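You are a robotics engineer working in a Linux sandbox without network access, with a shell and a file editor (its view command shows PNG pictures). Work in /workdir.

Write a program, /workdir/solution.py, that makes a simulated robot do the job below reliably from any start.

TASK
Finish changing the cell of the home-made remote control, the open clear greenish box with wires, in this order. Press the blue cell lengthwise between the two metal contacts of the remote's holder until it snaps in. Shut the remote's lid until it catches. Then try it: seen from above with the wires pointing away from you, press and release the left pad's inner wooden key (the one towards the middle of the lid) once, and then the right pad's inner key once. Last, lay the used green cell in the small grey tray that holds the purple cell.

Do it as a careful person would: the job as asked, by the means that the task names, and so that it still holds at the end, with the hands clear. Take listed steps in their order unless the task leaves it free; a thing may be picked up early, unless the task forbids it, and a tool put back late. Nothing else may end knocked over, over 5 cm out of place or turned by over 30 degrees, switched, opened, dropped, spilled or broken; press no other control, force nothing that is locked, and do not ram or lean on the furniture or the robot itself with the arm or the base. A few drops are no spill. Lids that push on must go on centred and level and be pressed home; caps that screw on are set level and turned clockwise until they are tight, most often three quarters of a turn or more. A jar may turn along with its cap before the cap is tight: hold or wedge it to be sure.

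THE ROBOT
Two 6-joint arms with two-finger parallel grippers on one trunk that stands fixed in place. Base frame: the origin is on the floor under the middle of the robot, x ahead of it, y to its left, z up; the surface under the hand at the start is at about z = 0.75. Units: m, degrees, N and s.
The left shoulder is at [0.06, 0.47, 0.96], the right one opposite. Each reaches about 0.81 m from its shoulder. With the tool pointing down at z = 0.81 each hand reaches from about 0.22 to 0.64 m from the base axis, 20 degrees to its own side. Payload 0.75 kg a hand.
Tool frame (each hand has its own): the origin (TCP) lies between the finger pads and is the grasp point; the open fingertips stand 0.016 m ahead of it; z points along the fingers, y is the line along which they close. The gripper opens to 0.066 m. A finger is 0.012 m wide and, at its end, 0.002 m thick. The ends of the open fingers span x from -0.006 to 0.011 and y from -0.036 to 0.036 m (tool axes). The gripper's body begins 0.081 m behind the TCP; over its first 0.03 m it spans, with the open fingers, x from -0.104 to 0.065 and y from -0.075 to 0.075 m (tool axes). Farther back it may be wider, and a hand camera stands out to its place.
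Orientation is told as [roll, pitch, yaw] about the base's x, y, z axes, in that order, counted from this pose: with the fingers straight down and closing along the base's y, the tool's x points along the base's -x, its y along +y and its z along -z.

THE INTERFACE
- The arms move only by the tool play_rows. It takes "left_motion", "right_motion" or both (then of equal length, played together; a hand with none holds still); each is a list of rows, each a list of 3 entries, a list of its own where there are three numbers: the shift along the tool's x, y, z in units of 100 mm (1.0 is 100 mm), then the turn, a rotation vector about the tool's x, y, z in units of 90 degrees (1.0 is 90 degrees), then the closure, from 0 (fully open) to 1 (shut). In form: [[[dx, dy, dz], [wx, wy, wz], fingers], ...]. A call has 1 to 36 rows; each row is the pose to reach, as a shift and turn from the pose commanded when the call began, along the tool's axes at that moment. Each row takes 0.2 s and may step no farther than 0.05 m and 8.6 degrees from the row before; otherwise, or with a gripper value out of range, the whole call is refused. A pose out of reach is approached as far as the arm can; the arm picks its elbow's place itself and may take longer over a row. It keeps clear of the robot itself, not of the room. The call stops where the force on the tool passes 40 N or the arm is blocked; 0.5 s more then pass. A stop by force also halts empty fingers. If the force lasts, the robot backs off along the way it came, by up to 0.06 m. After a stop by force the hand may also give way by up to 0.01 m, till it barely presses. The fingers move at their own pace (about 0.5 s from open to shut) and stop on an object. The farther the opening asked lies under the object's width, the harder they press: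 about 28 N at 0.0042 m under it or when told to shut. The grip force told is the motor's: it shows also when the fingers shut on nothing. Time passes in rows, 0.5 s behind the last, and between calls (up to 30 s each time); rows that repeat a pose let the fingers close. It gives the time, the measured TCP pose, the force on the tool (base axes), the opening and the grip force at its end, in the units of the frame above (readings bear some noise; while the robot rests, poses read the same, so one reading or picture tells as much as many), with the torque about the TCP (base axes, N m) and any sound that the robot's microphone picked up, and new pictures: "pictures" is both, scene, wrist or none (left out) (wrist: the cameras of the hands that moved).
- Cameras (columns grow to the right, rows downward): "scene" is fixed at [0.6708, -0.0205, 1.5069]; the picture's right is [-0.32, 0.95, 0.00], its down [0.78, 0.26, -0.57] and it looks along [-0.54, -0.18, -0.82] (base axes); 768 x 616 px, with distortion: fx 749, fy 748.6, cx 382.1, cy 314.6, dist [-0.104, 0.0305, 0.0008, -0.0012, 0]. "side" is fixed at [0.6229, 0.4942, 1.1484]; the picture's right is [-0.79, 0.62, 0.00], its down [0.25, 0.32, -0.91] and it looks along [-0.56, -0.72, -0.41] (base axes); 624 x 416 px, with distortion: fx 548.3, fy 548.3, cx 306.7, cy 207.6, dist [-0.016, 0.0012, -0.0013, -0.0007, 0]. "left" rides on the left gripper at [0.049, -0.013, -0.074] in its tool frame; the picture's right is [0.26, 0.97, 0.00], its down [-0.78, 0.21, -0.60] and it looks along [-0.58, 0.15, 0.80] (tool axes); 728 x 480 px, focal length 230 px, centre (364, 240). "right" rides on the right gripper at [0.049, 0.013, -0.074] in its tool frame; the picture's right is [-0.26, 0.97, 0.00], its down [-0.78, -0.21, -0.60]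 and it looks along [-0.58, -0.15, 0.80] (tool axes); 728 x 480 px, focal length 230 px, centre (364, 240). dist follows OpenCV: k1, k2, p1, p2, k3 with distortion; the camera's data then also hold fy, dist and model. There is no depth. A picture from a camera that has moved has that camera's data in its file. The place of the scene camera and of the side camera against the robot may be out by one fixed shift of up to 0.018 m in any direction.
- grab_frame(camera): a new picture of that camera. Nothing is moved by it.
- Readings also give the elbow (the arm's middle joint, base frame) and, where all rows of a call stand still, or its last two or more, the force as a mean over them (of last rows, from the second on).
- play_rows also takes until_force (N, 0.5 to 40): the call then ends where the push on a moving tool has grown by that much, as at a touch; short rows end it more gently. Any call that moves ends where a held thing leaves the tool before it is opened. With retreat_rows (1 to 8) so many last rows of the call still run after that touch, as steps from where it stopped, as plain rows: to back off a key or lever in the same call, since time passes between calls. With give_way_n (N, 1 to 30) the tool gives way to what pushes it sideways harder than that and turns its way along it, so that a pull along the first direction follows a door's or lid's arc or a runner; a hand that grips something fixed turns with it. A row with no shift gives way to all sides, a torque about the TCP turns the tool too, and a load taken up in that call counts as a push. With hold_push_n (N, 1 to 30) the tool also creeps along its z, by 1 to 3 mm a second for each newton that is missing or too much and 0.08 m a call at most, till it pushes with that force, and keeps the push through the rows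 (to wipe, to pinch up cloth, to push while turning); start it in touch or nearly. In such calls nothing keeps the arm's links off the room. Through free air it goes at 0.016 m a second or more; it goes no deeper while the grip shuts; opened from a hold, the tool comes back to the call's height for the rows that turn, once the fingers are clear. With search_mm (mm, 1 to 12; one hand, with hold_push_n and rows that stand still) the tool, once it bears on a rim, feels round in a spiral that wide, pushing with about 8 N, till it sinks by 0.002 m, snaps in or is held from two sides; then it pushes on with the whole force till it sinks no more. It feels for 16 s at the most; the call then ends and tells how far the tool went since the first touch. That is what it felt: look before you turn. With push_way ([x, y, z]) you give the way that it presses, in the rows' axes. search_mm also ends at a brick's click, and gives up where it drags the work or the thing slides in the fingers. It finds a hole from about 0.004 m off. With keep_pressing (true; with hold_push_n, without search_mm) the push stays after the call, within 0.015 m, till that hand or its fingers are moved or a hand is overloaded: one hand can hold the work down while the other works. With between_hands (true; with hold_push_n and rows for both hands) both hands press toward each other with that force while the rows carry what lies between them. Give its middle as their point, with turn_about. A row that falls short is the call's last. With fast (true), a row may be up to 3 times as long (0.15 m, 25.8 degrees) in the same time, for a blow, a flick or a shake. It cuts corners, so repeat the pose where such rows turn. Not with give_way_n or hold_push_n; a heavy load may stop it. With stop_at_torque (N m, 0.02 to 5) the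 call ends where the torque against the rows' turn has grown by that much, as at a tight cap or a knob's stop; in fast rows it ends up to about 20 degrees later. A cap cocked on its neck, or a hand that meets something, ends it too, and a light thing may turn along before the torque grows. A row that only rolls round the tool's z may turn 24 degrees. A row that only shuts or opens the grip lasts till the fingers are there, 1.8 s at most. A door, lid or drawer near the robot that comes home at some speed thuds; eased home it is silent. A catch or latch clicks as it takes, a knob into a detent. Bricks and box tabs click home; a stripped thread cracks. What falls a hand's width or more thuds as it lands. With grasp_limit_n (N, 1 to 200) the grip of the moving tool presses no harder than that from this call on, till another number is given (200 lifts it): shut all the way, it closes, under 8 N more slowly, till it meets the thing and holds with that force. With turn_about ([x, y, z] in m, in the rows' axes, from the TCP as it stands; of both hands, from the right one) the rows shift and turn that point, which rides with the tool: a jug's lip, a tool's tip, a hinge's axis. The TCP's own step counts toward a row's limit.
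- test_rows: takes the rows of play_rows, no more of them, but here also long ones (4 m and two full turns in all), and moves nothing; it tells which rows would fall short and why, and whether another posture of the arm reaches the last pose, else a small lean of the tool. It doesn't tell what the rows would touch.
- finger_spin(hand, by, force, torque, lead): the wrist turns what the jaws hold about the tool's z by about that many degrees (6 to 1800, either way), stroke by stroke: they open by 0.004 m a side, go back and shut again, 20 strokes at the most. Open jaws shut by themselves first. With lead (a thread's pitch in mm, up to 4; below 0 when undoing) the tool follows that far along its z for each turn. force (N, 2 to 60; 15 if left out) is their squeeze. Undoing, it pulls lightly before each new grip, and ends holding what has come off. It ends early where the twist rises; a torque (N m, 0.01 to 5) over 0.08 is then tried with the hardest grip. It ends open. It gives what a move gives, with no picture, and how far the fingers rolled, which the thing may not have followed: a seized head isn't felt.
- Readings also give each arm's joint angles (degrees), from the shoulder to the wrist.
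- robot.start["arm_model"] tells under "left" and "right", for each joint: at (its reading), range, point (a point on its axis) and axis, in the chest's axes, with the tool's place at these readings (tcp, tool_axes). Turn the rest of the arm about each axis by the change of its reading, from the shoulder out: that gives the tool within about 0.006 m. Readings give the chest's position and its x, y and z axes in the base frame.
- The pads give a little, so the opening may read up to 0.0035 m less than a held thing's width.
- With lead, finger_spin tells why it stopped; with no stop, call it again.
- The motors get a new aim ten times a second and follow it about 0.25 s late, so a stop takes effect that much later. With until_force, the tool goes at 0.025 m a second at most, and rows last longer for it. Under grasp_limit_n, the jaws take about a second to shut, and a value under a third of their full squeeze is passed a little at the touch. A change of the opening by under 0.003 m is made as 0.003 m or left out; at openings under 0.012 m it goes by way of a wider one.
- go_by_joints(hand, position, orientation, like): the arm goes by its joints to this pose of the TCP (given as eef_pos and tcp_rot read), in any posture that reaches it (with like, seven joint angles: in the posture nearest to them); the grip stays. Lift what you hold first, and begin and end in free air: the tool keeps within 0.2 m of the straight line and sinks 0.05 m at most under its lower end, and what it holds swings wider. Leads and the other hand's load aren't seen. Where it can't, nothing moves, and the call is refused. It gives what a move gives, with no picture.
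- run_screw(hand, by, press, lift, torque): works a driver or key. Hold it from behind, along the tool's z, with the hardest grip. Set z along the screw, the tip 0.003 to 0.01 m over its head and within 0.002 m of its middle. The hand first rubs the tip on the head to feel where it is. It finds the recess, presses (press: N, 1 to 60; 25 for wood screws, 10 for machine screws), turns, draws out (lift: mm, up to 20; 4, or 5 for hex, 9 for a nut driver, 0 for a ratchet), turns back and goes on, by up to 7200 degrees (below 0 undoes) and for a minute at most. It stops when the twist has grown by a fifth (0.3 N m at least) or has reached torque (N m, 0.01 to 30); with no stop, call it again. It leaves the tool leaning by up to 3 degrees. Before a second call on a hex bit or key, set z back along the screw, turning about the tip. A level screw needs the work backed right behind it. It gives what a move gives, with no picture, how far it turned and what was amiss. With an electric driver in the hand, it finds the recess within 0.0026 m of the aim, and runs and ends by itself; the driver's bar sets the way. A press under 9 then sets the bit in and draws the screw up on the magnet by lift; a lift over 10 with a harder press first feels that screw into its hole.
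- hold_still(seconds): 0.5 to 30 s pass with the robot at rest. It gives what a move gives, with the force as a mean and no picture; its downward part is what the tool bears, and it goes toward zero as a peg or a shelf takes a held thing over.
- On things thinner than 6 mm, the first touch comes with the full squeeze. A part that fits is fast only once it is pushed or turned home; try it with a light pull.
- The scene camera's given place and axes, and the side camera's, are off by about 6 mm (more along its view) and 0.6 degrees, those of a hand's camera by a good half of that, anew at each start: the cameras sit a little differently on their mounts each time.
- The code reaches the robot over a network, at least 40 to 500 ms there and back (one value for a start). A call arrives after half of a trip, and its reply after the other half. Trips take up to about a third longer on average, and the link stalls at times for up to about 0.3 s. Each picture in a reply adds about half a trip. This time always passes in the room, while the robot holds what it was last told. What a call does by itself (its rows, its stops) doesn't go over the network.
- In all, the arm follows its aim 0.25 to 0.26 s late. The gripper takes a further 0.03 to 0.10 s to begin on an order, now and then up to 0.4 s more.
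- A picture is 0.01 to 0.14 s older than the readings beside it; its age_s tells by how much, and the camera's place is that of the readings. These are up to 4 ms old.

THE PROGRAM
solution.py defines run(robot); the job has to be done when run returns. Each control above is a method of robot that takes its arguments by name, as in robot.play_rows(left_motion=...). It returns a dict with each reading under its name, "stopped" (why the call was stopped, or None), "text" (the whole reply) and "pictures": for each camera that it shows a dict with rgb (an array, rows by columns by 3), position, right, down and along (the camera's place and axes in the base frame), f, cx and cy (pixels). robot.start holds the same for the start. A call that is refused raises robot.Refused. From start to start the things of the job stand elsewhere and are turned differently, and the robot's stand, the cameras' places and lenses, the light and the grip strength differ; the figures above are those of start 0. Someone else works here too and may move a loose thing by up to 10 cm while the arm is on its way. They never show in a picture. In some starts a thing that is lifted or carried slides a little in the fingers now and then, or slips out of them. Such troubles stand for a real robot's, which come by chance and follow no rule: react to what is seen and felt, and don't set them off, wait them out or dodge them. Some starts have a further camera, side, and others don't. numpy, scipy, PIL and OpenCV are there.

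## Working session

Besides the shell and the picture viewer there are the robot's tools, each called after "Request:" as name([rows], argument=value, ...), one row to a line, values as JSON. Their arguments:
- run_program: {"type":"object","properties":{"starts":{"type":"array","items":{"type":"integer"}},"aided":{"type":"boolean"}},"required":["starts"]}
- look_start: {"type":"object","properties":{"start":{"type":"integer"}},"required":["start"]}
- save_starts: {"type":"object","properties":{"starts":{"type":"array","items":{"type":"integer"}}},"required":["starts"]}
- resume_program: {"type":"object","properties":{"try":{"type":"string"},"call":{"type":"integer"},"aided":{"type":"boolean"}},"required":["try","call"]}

Start 0 reads:
t: 0.0
left_eef_pos: [0.3465, 0.0729, 1.0126]
left_tcp_rot: [0.7, 0.5, -0.1]
left_force: [-0.2, 0.2, -0.4]
left_torque: [0.01, -0.02, -0.01]
left_opening: 0.066
left_grip_force: 0.0
left_joint angles: [54.2, 27.9, 0.0, 59.2, 0.0, 93.8, 54.0]
left_elbow: [0.173, 0.313, 1.1971]
right_eef_pos: [0.4388, -0.3169, 0.9843]
right_tcp_rot: [0.0, 0.6, 0.1]
right_force: [1.1, -0.3, -0.2]
right_torque: [-0.03, -0.01, 0.0]
right_opening: 0.066
right_grip_force: 0.1
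right_joint angles: [21.9, 11.1, 0.0, 90.2, 0.3, 79.3, 21.7]
right_elbow: [0.1679, -0.427, 1.2431]
chest position: [-0.0001, -0.0002, 0.9599]
chest axes: [[1.0, 0.0, 0.0], [0.0, 1.0, 0.0], [0.0, 0.0, 1.0]]
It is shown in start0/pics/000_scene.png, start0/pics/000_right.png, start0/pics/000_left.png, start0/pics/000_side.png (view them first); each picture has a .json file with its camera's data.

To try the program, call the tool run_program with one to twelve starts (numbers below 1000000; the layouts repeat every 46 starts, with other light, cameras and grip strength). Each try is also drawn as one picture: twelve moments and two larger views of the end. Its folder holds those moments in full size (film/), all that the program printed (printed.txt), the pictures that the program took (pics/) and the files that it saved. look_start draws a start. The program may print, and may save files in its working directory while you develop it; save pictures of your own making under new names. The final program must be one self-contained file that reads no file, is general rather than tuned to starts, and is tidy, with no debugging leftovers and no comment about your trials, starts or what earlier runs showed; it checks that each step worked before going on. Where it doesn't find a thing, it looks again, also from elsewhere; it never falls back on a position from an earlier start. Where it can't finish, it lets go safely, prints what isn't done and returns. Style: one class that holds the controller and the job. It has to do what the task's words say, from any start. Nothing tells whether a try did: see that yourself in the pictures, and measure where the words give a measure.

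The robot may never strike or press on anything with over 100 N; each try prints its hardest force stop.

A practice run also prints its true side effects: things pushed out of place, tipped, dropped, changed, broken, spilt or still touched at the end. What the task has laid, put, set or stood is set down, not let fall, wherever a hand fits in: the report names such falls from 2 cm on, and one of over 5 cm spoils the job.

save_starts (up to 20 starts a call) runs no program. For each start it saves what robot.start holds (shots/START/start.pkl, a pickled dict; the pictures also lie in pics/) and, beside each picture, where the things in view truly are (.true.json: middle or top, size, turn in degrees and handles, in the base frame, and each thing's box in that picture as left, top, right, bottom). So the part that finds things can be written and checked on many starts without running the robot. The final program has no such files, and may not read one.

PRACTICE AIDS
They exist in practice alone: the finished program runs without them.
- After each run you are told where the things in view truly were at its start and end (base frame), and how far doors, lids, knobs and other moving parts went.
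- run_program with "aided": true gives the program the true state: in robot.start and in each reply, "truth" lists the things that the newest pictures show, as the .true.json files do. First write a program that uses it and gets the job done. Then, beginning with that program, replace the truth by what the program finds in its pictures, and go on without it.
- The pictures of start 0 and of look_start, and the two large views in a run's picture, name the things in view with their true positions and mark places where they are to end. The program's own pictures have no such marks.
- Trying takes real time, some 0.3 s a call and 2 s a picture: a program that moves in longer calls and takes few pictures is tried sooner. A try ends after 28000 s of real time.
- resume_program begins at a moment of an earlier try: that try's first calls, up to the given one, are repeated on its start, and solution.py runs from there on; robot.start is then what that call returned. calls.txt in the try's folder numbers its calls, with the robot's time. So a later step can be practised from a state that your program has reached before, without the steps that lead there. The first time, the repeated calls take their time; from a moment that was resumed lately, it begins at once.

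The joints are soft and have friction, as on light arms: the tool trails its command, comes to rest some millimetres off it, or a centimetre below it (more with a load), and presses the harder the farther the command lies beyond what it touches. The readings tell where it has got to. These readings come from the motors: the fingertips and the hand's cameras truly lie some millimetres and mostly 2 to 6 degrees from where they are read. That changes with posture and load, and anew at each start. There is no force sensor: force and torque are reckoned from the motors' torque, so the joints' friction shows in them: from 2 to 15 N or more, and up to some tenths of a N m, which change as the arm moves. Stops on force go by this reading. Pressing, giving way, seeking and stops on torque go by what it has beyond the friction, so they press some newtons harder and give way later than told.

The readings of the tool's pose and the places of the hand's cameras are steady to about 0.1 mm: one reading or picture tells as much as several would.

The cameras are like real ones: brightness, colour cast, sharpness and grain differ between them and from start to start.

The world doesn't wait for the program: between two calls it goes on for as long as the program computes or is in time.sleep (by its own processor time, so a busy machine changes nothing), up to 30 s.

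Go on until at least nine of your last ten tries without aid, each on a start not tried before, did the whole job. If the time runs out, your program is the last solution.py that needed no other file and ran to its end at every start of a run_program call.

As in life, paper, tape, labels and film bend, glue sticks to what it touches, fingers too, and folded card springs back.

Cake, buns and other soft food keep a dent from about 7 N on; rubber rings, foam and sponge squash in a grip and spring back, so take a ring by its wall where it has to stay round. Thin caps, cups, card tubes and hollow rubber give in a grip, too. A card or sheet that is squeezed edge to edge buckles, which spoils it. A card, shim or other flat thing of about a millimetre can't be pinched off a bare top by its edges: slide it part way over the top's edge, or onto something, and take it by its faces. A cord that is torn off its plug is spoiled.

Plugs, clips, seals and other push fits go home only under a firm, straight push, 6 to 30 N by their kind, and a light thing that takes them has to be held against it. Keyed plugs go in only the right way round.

```bash
cd /workdir; ls -laR . | head -60; cat start0/pics/*.json | head -200; nproc; free -g
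```

```text
.:
total 16
drwxr-xr-x  4 agent agent 4096 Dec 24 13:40 .
drwxr-xr-x 22 root  root  4096 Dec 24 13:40 ..
drwxr-xr-x  2 agent agent 4096 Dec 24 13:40 pics
drwxr-xr-x  3 agent agent 4096 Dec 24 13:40 start0

./pics:
total 8
drwxr-xr-x 2 agent agent 4096 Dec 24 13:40 .
drwxr-xr-x 4 agent agent 4096 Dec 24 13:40 ..

./start0:
total 12
drwxr-xr-x 3 agent agent 4096 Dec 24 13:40 .
drwxr-xr-x 4 agent agent 4096 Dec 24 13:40 ..
drwxr-xr-x 2 agent agent 4096 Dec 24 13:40 pics

./start0/pics:
total 1856
drwxr-xr-x 2 agent agent   4096 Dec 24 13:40 .
drwxr-xr-x 3 agent agent   4096 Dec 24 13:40 ..
-rw-r--r-- 1 agent agent    195 Jan  1  1970 000_left.json
-rw-r--r-- 1 agent agent 467525 Jan  1  1970 000_left.png
-rw-r--r-- 1 agent agent    197 Jan  1  1970 000_right.json
-rw-r--r-- 1 agent agent 453889 Jan  1  1970 000_right.png
-rw-r--r-- 1 agent agent    277 Jan  1  1970 000_scene.json
-rw-r--r-- 1 agent agent 646103 Jan  1  1970 000_scene.png
-rw-r--r-- 1 agent agent    274 Jan  1  1970 000_side.json
-rw-r--r-- 1 agent agent 302647 Jan  1  1970 000_side.png
{"position": [0.2977, 0.0589, 1.0869], "right": [-0.254, 0.9671, 0.014], "down": [0.7815, 0.1967, 0.592], "along": [0.5698, 0.1613, -0.8058], "f": 229.7, "cx": 364.0, "cy": 240.0, "age_s": 0.025}{"position": [0.391, -0.3038, 1.0591], "right": [0.254, 0.9672, -0.0027], "down": [0.783, -0.204, 0.5877], "along": [0.5678, -0.1514, -0.8091], "f": 229.7, "cx": 364.0, "cy": 240.0, "age_s": 0.022}{"position": [0.6708, -0.0205, 1.5069], "right": [-0.3166, 0.9486, 0.0], "down": [0.7786, 0.2599, -0.5712], "along": [-0.5418, -0.1808, -0.8208], "f": 749.0, "cx": 382.1, "cy": 314.6, "fy": 748.6, "dist": [-0.104, 0.0305, 0.0008, -0.0012, 0], "model": "radial", "age_s": 0.064}{"position": [0.6229, 0.4942, 1.1484], "right": [-0.7865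, 0.6175, 0.0], "down": [0.2506, 0.3192, -0.914], "along": [-0.5644, -0.7189, -0.4058], "f": 548.3, "cx": 306.7, "cy": 207.6, "fy": 548.3, "dist": [-0.016, 0.0012, -0.0013, -0.0007, 0], "model": "radial", "age_s": 0.1}2
               total        used        free      shared  buff/cache   available
Mem:               3           0           3           0           0           3
Swap:              0           0           0
```

View /workdir/start0/pics/000_scene.png

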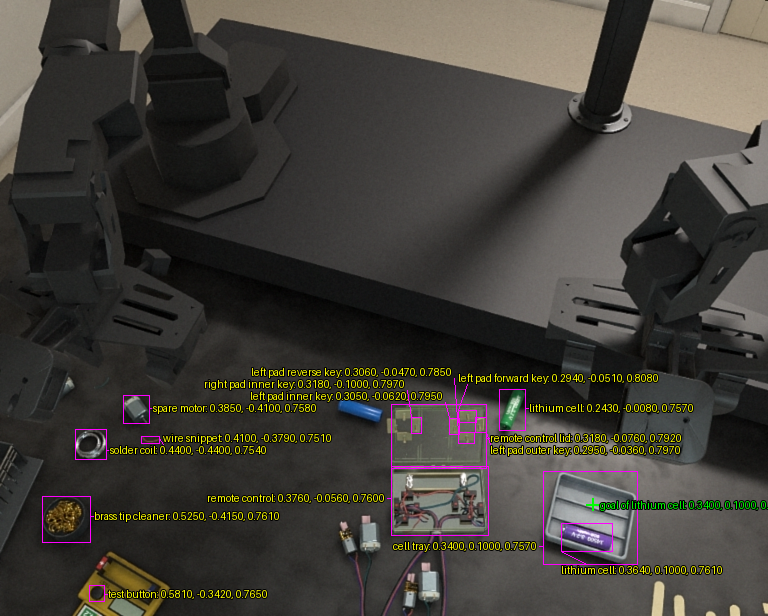

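View /workdir/start0/pics/000_right.png

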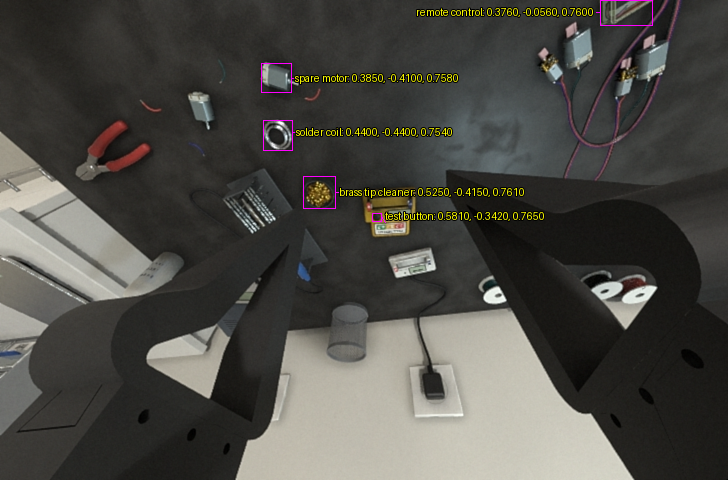

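View /workdir/start0/pics/000_left.png

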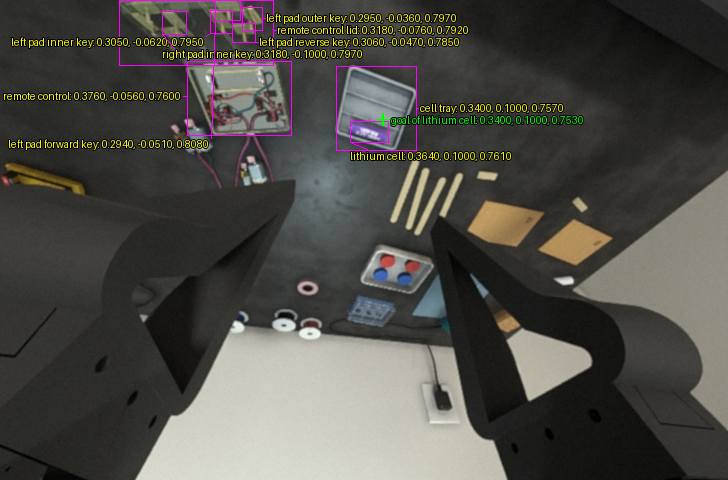

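View /workdir/start0/pics/000_side.png

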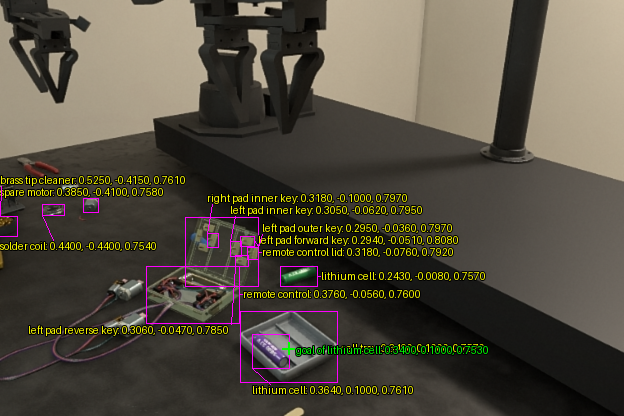

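Request:
save_starts(starts=[0,1,2,3,4,5,6,7,8,9,10,11,12,13,14,15,16,17,18,19])

```text
shots/0: start.pkl, pics/000_scene.true.json, pics/000_right.true.json, pics/000_left.true.json, pics/000_side.true.json
shots/1: start.pkl, pics/000_scene.true.json, pics/000_right.true.json, pics/000_left.true.json, pics/000_side.true.json
shots/2: start.pkl, pics/000_scene.true.json, pics/000_right.true.json, pics/000_left.true.json, pics/000_side.true.json
shots/3: start.pkl, pics/000_scene.true.json, pics/000_right.true.json, pics/000_left.true.json, pics/000_side.true.json
shots/4: start.pkl, pics/000_scene.true.json, pics/000_right.true.json, pics/000_left.true.json, pics/000_side.true.json
shots/5: start.pkl, pics/000_scene.true.json, pics/000_right.true.json, pics/000_left.true.json, pics/000_side.true.json
shots/6: start.pkl, pics/000_scene.true.json, pics/000_right.true.json, pics/000_left.true.json, pics/000_side.true.json
shots/7: start.pkl, pics/000_scene.true.json, pics/000_right.true.json, pics/000_left.true.json, pics/000_side.true.json
shots/8: start.pkl, pics/000_scene.true.json, pics/000_right.true.json, pics/000_left.true.json, pics/000_side.true.json
shots/9: start.pkl, pics/000_scene.true.json, pics/000_right.true.json, pics/000_left.true.json, pics/000_side.true.json
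shots/10: start.pkl, pics/000_scene.true.json, pics/000_right.true.json, pics/000_left.true.json, pics/000_side.true.json
shots/11: start.pkl, pics/000_scene.true.json, pics/000_right.true.json, pics/000_left.true.json, pics/000_side.true.json
shots/12: start.pkl, pics/000_scene.true.json, pics/000_right.true.json, pics/000_left.true.json, pics/000_side.true.json
shots/13: start.pkl, pics/000_scene.true.json, pics/000_right.true.json, pics/000_left.true.json, pics/000_side.true.json
shots/14: start.pkl, pics/000_scene.true.json, pics/000_right.true.json, pics/000_left.true.json, pics/000_side.true.json
shots/15: start.pkl, pics/000_scene.true.json, pics/000_right.true.json, pics/000_left.true.json, pics/000_side.true.json
shots/16: start.pkl, pics/000_scene.true.json, pics/000_right.true.json, pics/000_left.true.json, pics/000_side.true.json
shots/17: start.pkl, pics/000_scene.true.json, pics/000_right.true.json, pics/000_left.true.json, pics/000_side.true.json
shots/18: start.pkl, pics/000_scene.true.json, pics/000_right.true.json, pics/000_left.true.json, pics/000_side.true.json
shots/19: start.pkl, pics/000_scene.true.json, pics/000_right.true.json, pics/000_left.true.json, pics/000_side.true.json
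```

```bash
cd /workdir; ls shots/0 shots/0/pics; python3 -c "
import json
for c in ['scene','left']:
    d=json.load(open('shots/0/pics/000_%s.true.json'%c))
    print(type(d))
    for t in (d if isinstance(d,list) else d.items()): print(t)
import pickle
s=pickle.load(open('shots/0/start.pkl','rb'))
for k,v in s.items():
    if k=='pictures':
        for c,p in v.items(): print(c,{a:(b if a!='rgb' else b.shape) for a,b in p.items()})
    else: print(k,repr(v))
"; python3 -V; python3 -c "import cv2,scipy,numpy;print(cv2.__version__,scipy.__version__,numpy.__version__)"; pip list 2>/dev/null
```

```text
shots/0:
pics
start.pkl

shots/0/pics:
000_left.json
000_left.png
000_left.true.json
000_right.json
000_right.png
000_right.true.json
000_scene.json
000_scene.png
000_scene.true.json
000_side.json
000_side.png
000_side.true.json
<class 'dict'>
('time_s', 0.0)
('things', [{'name': 'remote control', 'centre': [0.376, -0.056, 0.76], 'size': [0.099, 0.074, 0.019], 'yaw': -71.0, 'tilt': 0, 'foot_top_z': [0.75, 0.769], 'box': [391, 466, 488, 535]}, {'name': 'remote control lid', 'centre': [0.318, -0.076, 0.792], 'handles': [[0.302, -0.085, 0.823]], 'moves': 'turns', 'axis': [0.33, -0.94, 0.0], 'pivot': [0.34, -0.068, 0.764], 'now': 120.2, 'shut_open': [0.0, 125.0], 'box': [391, 404, 486, 468]}, {'name': 'left pad inner key', 'centre': [0.305, -0.062, 0.795], 'moves': 'slides', 'axis': [0.81, 0.29, 0.5], 'now': -0.0, 'shut_open': [0.0, 0.002], 'box': [449, 418, 459, 434]}, {'name': 'right pad inner key', 'centre': [0.318, -0.1, 0.797], 'moves': 'slides', 'axis': [0.81, 0.29, 0.5], 'now': -0.0, 'shut_open': [0.0, 0.002], 'box': [411, 417, 421, 433]}, {'name': 'lithium cell', 'centre': [0.243, -0.008, 0.757], 'size': [0.05, 0.014, 0.014], 'yaw': -6.0, 'tilt': 0, 'foot_top_z': [0.75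, 0.764], 'box': [499, 389, 525, 430]}, {'name': 'cell tray', 'top': [0.34, 0.1, 0.753], 'size': [0.076, 0.066], 'yaw': -90.0}, {'name': 'wire snippet', 'centre': [0.41, -0.379, 0.751], 'size': [0.021, 0.007, 0.002], 'yaw': -70.0, 'tilt': 0, 'foot_top_z': [0.75, 0.752], 'box': [141, 436, 159, 443]}, {'name': 'left pad forward key', 'centre': [0.294, -0.051, 0.808], 'moves': 'slides', 'axis': [0.81, 0.29, 0.5], 'now': -0.0, 'shut_open': [0.0, 0.002], 'box': [458, 410, 476, 422]}, {'name': 'left pad outer key', 'centre': [0.295, -0.036, 0.797], 'moves': 'slides', 'axis': [0.81, 0.29, 0.5], 'now': -0.0, 'shut_open': [0.0, 0.002], 'box': [475, 417, 486, 432]}, {'name': 'spare motor', 'centre': [0.385, -0.41, 0.758], 'size': [0.02, 0.029, 0.015], 'yaw': -30.0, 'tilt': 0, 'foot_top_z': [0.75, 0.765], 'box': [123, 395, 149, 423]}, {'name': 'lithium cell', 'centre': [0.364, 0.1, 0.761], 'size': [0.05, 0.014, 0.014], 'yaw': -89.0, 'tilt': 11, 'foot_top_z': [0.753, 0.769], 'box': [561, 523, 612, 551]}, {'name': 'brass tip cleaner', 'centre': [0.525, -0.415, 0.761], 'size': [0.044, 0.044, 0.022], 'yaw': -90.0, 'tilt': 0, 'foot_top_z': [0.75, 0.772], 'box': [42, 496, 90, 542]}, {'name': 'cell tray', 'centre': [0.34, 0.1, 0.757], 'size': [0.085, 0.075, 0.014], 'yaw': -90.0, 'tilt': 0, 'foot_top_z': [0.75, 0.764], 'box': [543, 471, 637, 564]}, {'name': 'solder coil', 'centre': [0.44, -0.44, 0.754], 'size': [0.04, 0.04, 0.01], 'yaw': -90.0, 'tilt': 0, 'foot_top_z': [0.749, 0.759], 'box': [75, 429, 106, 459]}, {'name': 'test button', 'centre': [0.581, -0.342, 0.765], 'moves': 'slides', 'axis': [0.0, 0.0, -1.0], 'now': -0.0, 'shut_open': [0.0, 0.002], 'box': [89, 585, 104, 601]}, {'name': 'left pad reverse key', 'centre': [0.306, -0.047, 0.785], 'moves': 'slides', 'axis': [0.81, 0.29, 0.5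], 'now': -0.0, 'shut_open': [0.0, 0.002], 'box': [458, 432, 474, 443]}])
<class 'dict'>
('time_s', 0.0)
('things', [{'name': 'remote control', 'centre': [0.376, -0.056, 0.76], 'size': [0.099, 0.074, 0.019], 'yaw': -71.0, 'tilt': 0, 'foot_top_z': [0.75, 0.769], 'box': [187, 61, 291, 135]}, {'name': 'remote control lid', 'centre': [0.318, -0.076, 0.792], 'handles': [[0.302, -0.085, 0.823]], 'moves': 'turns', 'axis': [0.33, -0.94, 0.0], 'pivot': [0.34, -0.068, 0.764], 'now': 120.2, 'shut_open': [0.0, 125.0], 'box': [119, 0, 273, 65]}, {'name': 'left pad inner key', 'centre': [0.305, -0.062, 0.795], 'moves': 'slides', 'axis': [0.81, 0.29, 0.5], 'now': -0.0, 'shut_open': [0.0, 0.002], 'box': [210, 10, 232, 33]}, {'name': 'right pad inner key', 'centre': [0.318, -0.1, 0.797], 'moves': 'slides', 'axis': [0.81, 0.29, 0.5], 'now': -0.0, 'shut_open': [0.0, 0.002], 'box': [162, 11, 186, 34]}, {'name': 'lithium cell', 'centre': [0.243, -0.008, 0.757], 'size': [0.05, 0.014, 0.014], 'yaw': -6.0, 'tilt': 0, 'foot_top_z': [0.75, 0.764]}, {'name': 'cell tray', 'top': [0.34, 0.1, 0.753], 'size': [0.076, 0.066], 'yaw': -90.0}, {'name': 'wire snippet', 'centre': [0.41, -0.379, 0.751], 'size': [0.021, 0.007, 0.002], 'yaw': -70.0, 'tilt': 0, 'foot_top_z': [0.75, 0.752]}, {'name': 'left pad forward key', 'centre': [0.294, -0.051, 0.808], 'moves': 'slides', 'axis': [0.81, 0.29, 0.5], 'now': -0.0, 'shut_open': [0.0, 0.002], 'box': [215, 0, 240, 20]}, {'name': 'left pad outer key', 'centre': [0.295, -0.036, 0.797], 'moves': 'slides', 'axis': [0.81, 0.29, 0.5], 'now': -0.0, 'shut_open': [0.0, 0.002], 'box': [242, 7, 262, 30]}, {'name': 'spare motor', 'centre': [0.385, -0.41, 0.758], 'size': [0.02, 0.029, 0.015], 'yaw': -30.0, 'tilt': 0, 'foot_top_z': [0.75, 0.765]}, {'name': 'lithium cell', 'centre':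 [0.364, 0.1, 0.761], 'size': [0.05, 0.014, 0.014], 'yaw': -89.0, 'tilt': 11, 'foot_top_z': [0.753, 0.769], 'box': [350, 121, 388, 142]}, {'name': 'brass tip cleaner', 'centre': [0.525, -0.415, 0.761], 'size': [0.044, 0.044, 0.022], 'yaw': -90.0, 'tilt': 0, 'foot_top_z': [0.75, 0.772]}, {'name': 'cell tray', 'centre': [0.34, 0.1, 0.757], 'size': [0.085, 0.075, 0.014], 'yaw': -90.0, 'tilt': 0, 'foot_top_z': [0.75, 0.764], 'box': [336, 66, 416, 150]}, {'name': 'solder coil', 'centre': [0.44, -0.44, 0.754], 'size': [0.04, 0.04, 0.01], 'yaw': -90.0, 'tilt': 0, 'foot_top_z': [0.749, 0.759]}, {'name': 'test button', 'centre': [0.581, -0.342, 0.765], 'moves': 'slides', 'axis': [0.0, 0.0, -1.0], 'now': -0.0, 'shut_open': [0.0, 0.002]}, {'name': 'left pad reverse key', 'centre': [0.306, -0.047, 0.785], 'moves': 'slides', 'axis': [0.81, 0.29, 0.5], 'now': -0.0, 'shut_open': [0.0, 0.002], 'box': [232, 23, 255, 42]}])
stopped None
text 't: 0.0\nleft_eef_pos: [0.3465, 0.0729, 1.0126]\nleft_tcp_rot: [0.7, 0.5, -0.1]\nleft_force: [-0.2, 0.2, -0.4]\nleft_torque: [0.01, -0.02, -0.01]\nleft_opening: 0.066\nleft_grip_force: 0.0\nleft_joint angles: [54.2, 27.9, 0.0, 59.2, 0.0, 93.8, 54.0]\nleft_elbow: [0.173, 0.313, 1.1971]\nright_eef_pos: [0.4388, -0.3169, 0.9843]\nright_tcp_rot: [0.0, 0.6, 0.1]\nright_force: [1.1, -0.3, -0.2]\nright_torque: [-0.03, -0.01, 0.0]\nright_opening: 0.066\nright_grip_force: 0.1\nright_joint angles: [21.9, 11.1, 0.0, 90.2, 0.3, 79.3, 21.7]\nright_elbow: [0.1679, -0.427, 1.2431]\nchest position: [-0.0001, -0.0002, 0.9599]\nchest axes: [[1.0, 0.0, 0.0], [0.0, 1.0, 0.0], [0.0, 0.0, 1.0]]'
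t 0.0
left_eef_pos [0.3465, 0.0729, 1.0126]
left_tcp_rot [0.7, 0.5, -0.1]
left_force [-0.2, 0.2, -0.4]
left_torque [0.01, -0.02, -0.01]
left_opening 0.066
left_grip_force 0.0
left_joint angles [54.2, 27.9, 0.0, 59.2, 0.0, 93.8, 54.0]
left_elbow [0.173, 0.313, 1.1971]
right_eef_pos [0.4388, -0.3169, 0.9843]
right_tcp_rot [0.0, 0.6, 0.1]
right_force [1.1, -0.3, -0.2]
right_torque [-0.03, -0.01, 0.0]
right_opening 0.066
right_grip_force 0.1
right_joint angles [21.9, 11.1, 0.0, 90.2, 0.3, 79.3, 21.7]
right_elbow [0.1679, -0.427, 1.2431]
chest position [-0.0001, -0.0002, 0.9599]
chest axes [[1.0, 0.0, 0.0], [0.0, 1.0, 0.0], [0.0, 0.0, 1.0]]
scene {'position': array([ 0.6708, -0.0205,  1.5069]), 'right': array([-0.3166,  0.9486,  0.    ]), 'down': array([ 0.7786,  0.2599, -0.5712]), 'along': array([-0.5418, -0.1808, -0.8208]), 'f': 749.0, 'cx': 382.1, 'cy': 314.6, 'fy': 748.6, 'dist': array([-0.104 ,  0.0305,  0.0008, -0.0012,  0.    ]), 'model': 'radial', 'age_s': 0.064, 'rgb': (616, 768, 3)}
right {'position': array([ 0.391 , -0.3038,  1.0591]), 'right': array([ 0.254 ,  0.9672, -0.0027]), 'down': array([ 0.783 , -0.204 ,  0.5877]), 'along': array([ 0.5678, -0.1514, -0.8091]), 'f': 229.7, 'cx': 364.0, 'cy': 240.0, 'age_s': 0.022, 'rgb': (480, 728, 3)}
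left {'position': array([0.2977, 0.0589, 1.0869]), 'right': array([-0.254 ,  0.9671,  0.014 ]), 'down': array([0.7815, 0.1967, 0.592 ]), 'along': array([ 0.5698,  0.1613, -0.8058]), 'f': 229.7, 'cx': 364.0, 'cy': 240.0, 'age_s': 0.025, 'rgb': (480, 728, 3)}
side {'position': array([0.6229, 0.4942, 1.1484]), 'right': array([-0.7865,  0.6175,  0.    ]), 'down': array([ 0.2506,  0.3192, -0.914 ]), 'along': array([-0.5644, -0.7189, -0.4058]), 'f': 548.3, 'cx': 306.7, 'cy': 207.6, 'fy': 548.3, 'dist': array([-0.016 ,  0.0012, -0.0013, -0.0007,  0.    ]), 'model': 'radial', 'age_s': 0.1, 'rgb': (416, 624, 3)}
arm_model {'left': {'at': [54.19, 27.92, 0.0, 59.16, 0.01, 93.78, 54.04], 'range': [[-175.0, 175.0], [-104.0, 70.0], [0.0, 0.0], [2.0, 178.0], [-175.0, 175.0], [-105.0, 126.0], [-175.0, 175.0]], 'point': [[0.06, 0.47, -0.048], [0.06, 0.47, 0.0], [0.06, 0.47, 0.0], [0.173, 0.3134, 0.2372], [0.2898, 0.1514, 0.2474], [0.3482, 0.0704, 0.2525], [0.3473, 0.0717, 0.1478]], 'axis': [[0.0, 0.0, -1.0], [0.811, 0.585, 0.0], [0.0, 0.0, 0.0], [0.811, 0.585, 0.0], [-0.5843, 0.81, -0.051], [0.811, 0.585, -0.0002], [0.0089, -0.012, 0.9999]], 'slides': [False, False, False, False, False, False, False], 'tcp': [0.3465, 0.0728, 0.0528], 'tool_axes': [[-1.0, 0.0019, 0.0081], [0.002, 0.9999, 0.012], [-0.0081, 0.012, -0.9999]]}, 'right': {'at': [21.88, 11.14, 0.0, 90.2, 0.26, 79.25, 21.68], 'range': [[-175.0, 175.0], [-104.0, 70.0], [0.0, 0.0], [2.0, 178.0], [-175.0, 175.0], [-105.0, 126.0], [-175.0, 175.0]], 'point': [[0.06, -0.47, -0.0481], [0.06, -0.47, 0.0], [0.06, -0.47, 0.0], [0.168, -0.4266, 0.2828], [0.35, -0.3536, 0.2435], [0.441, -0.317, 0.2239], [0.4398, -0.317, 0.1192]], 'axis': [[0.0, 0.0, 1.0], [-0.3726, 0.928, 0.0], [0.0, 0.0, 0.0], [-0.3726, 0.928, 0.0], [0.9099, 0.3654, -0.1965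], [-0.3718, 0.9283, 0.0045], [-0.0112, 0.0004, -0.9999]], 'slides': [False, False, False, False, False, False, False], 'tcp': [0.4388, -0.3169, 0.0242], 'tool_axes': [[-0.9999, -0.0019, 0.0104], [-0.0018, 1.0, 0.0004], [-0.0104, 0.0004, -0.9999]]}}
Python 3.13.15
4.12.0 1.16.1 2.3.5
```

Request:
save_starts(starts=[20,21,22,23,24,25,26,27,28,29,30,31,32,33,34,35,36,37,38,39])

```text
shots/20: start.pkl, pics/000_scene.true.json, pics/000_right.true.json, pics/000_left.true.json, pics/000_side.true.json
shots/21: start.pkl, pics/000_scene.true.json, pics/000_right.true.json, pics/000_left.true.json, pics/000_side.true.json
shots/22: start.pkl, pics/000_scene.true.json, pics/000_right.true.json, pics/000_left.true.json, pics/000_side.true.json
shots/23: start.pkl, pics/000_scene.true.json, pics/000_right.true.json, pics/000_left.true.json, pics/000_side.true.json
shots/24: start.pkl, pics/000_scene.true.json, pics/000_right.true.json, pics/000_left.true.json, pics/000_side.true.json
shots/25: start.pkl, pics/000_scene.true.json, pics/000_right.true.json, pics/000_left.true.json, pics/000_side.true.json
shots/26: start.pkl, pics/000_scene.true.json, pics/000_right.true.json, pics/000_left.true.json, pics/000_side.true.json
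shots/27: start.pkl, pics/000_scene.true.json, pics/000_right.true.json, pics/000_left.true.json, pics/000_side.true.json
shots/28: start.pkl, pics/000_scene.true.json, pics/000_right.true.json, pics/000_left.true.json, pics/000_side.true.json
shots/29: start.pkl, pics/000_scene.true.json, pics/000_right.true.json, pics/000_left.true.json, pics/000_side.true.json
shots/30: start.pkl, pics/000_scene.true.json, pics/000_right.true.json, pics/000_left.true.json, pics/000_side.true.json
shots/31: start.pkl, pics/000_scene.true.json, pics/000_right.true.json, pics/000_left.true.json, pics/000_side.true.json
shots/32: start.pkl, pics/000_scene.true.json, pics/000_right.true.json, pics/000_left.true.json, pics/000_side.true.json
shots/33: start.pkl, pics/000_scene.true.json, pics/000_right.true.json, pics/000_left.true.json, pics/000_side.true.json
shots/34: start.pkl, pics/000_scene.true.json, pics/000_right.true.json, pics/000_left.true.json, pics/000_side.true.json
shots/35: start.pkl, pics/000_scene.true.json, pics/000_right.true.json, pics/000_left.true.json, pics/000_side.true.json
shots/36: start.pkl, pics/000_scene.true.json, pics/000_right.true.json, pics/000_left.true.json, pics/000_side.true.json
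shots/37: start.pkl, pics/000_scene.true.json, pics/000_right.true.json, pics/000_left.true.json, pics/000_side.true.json
shots/38: start.pkl, pics/000_scene.true.json, pics/000_right.true.json, pics/000_left.true.json, pics/000_side.true.json
shots/39: start.pkl, pics/000_scene.true.json, pics/000_right.true.json, pics/000_left.true.json, pics/000_side.true.json
```

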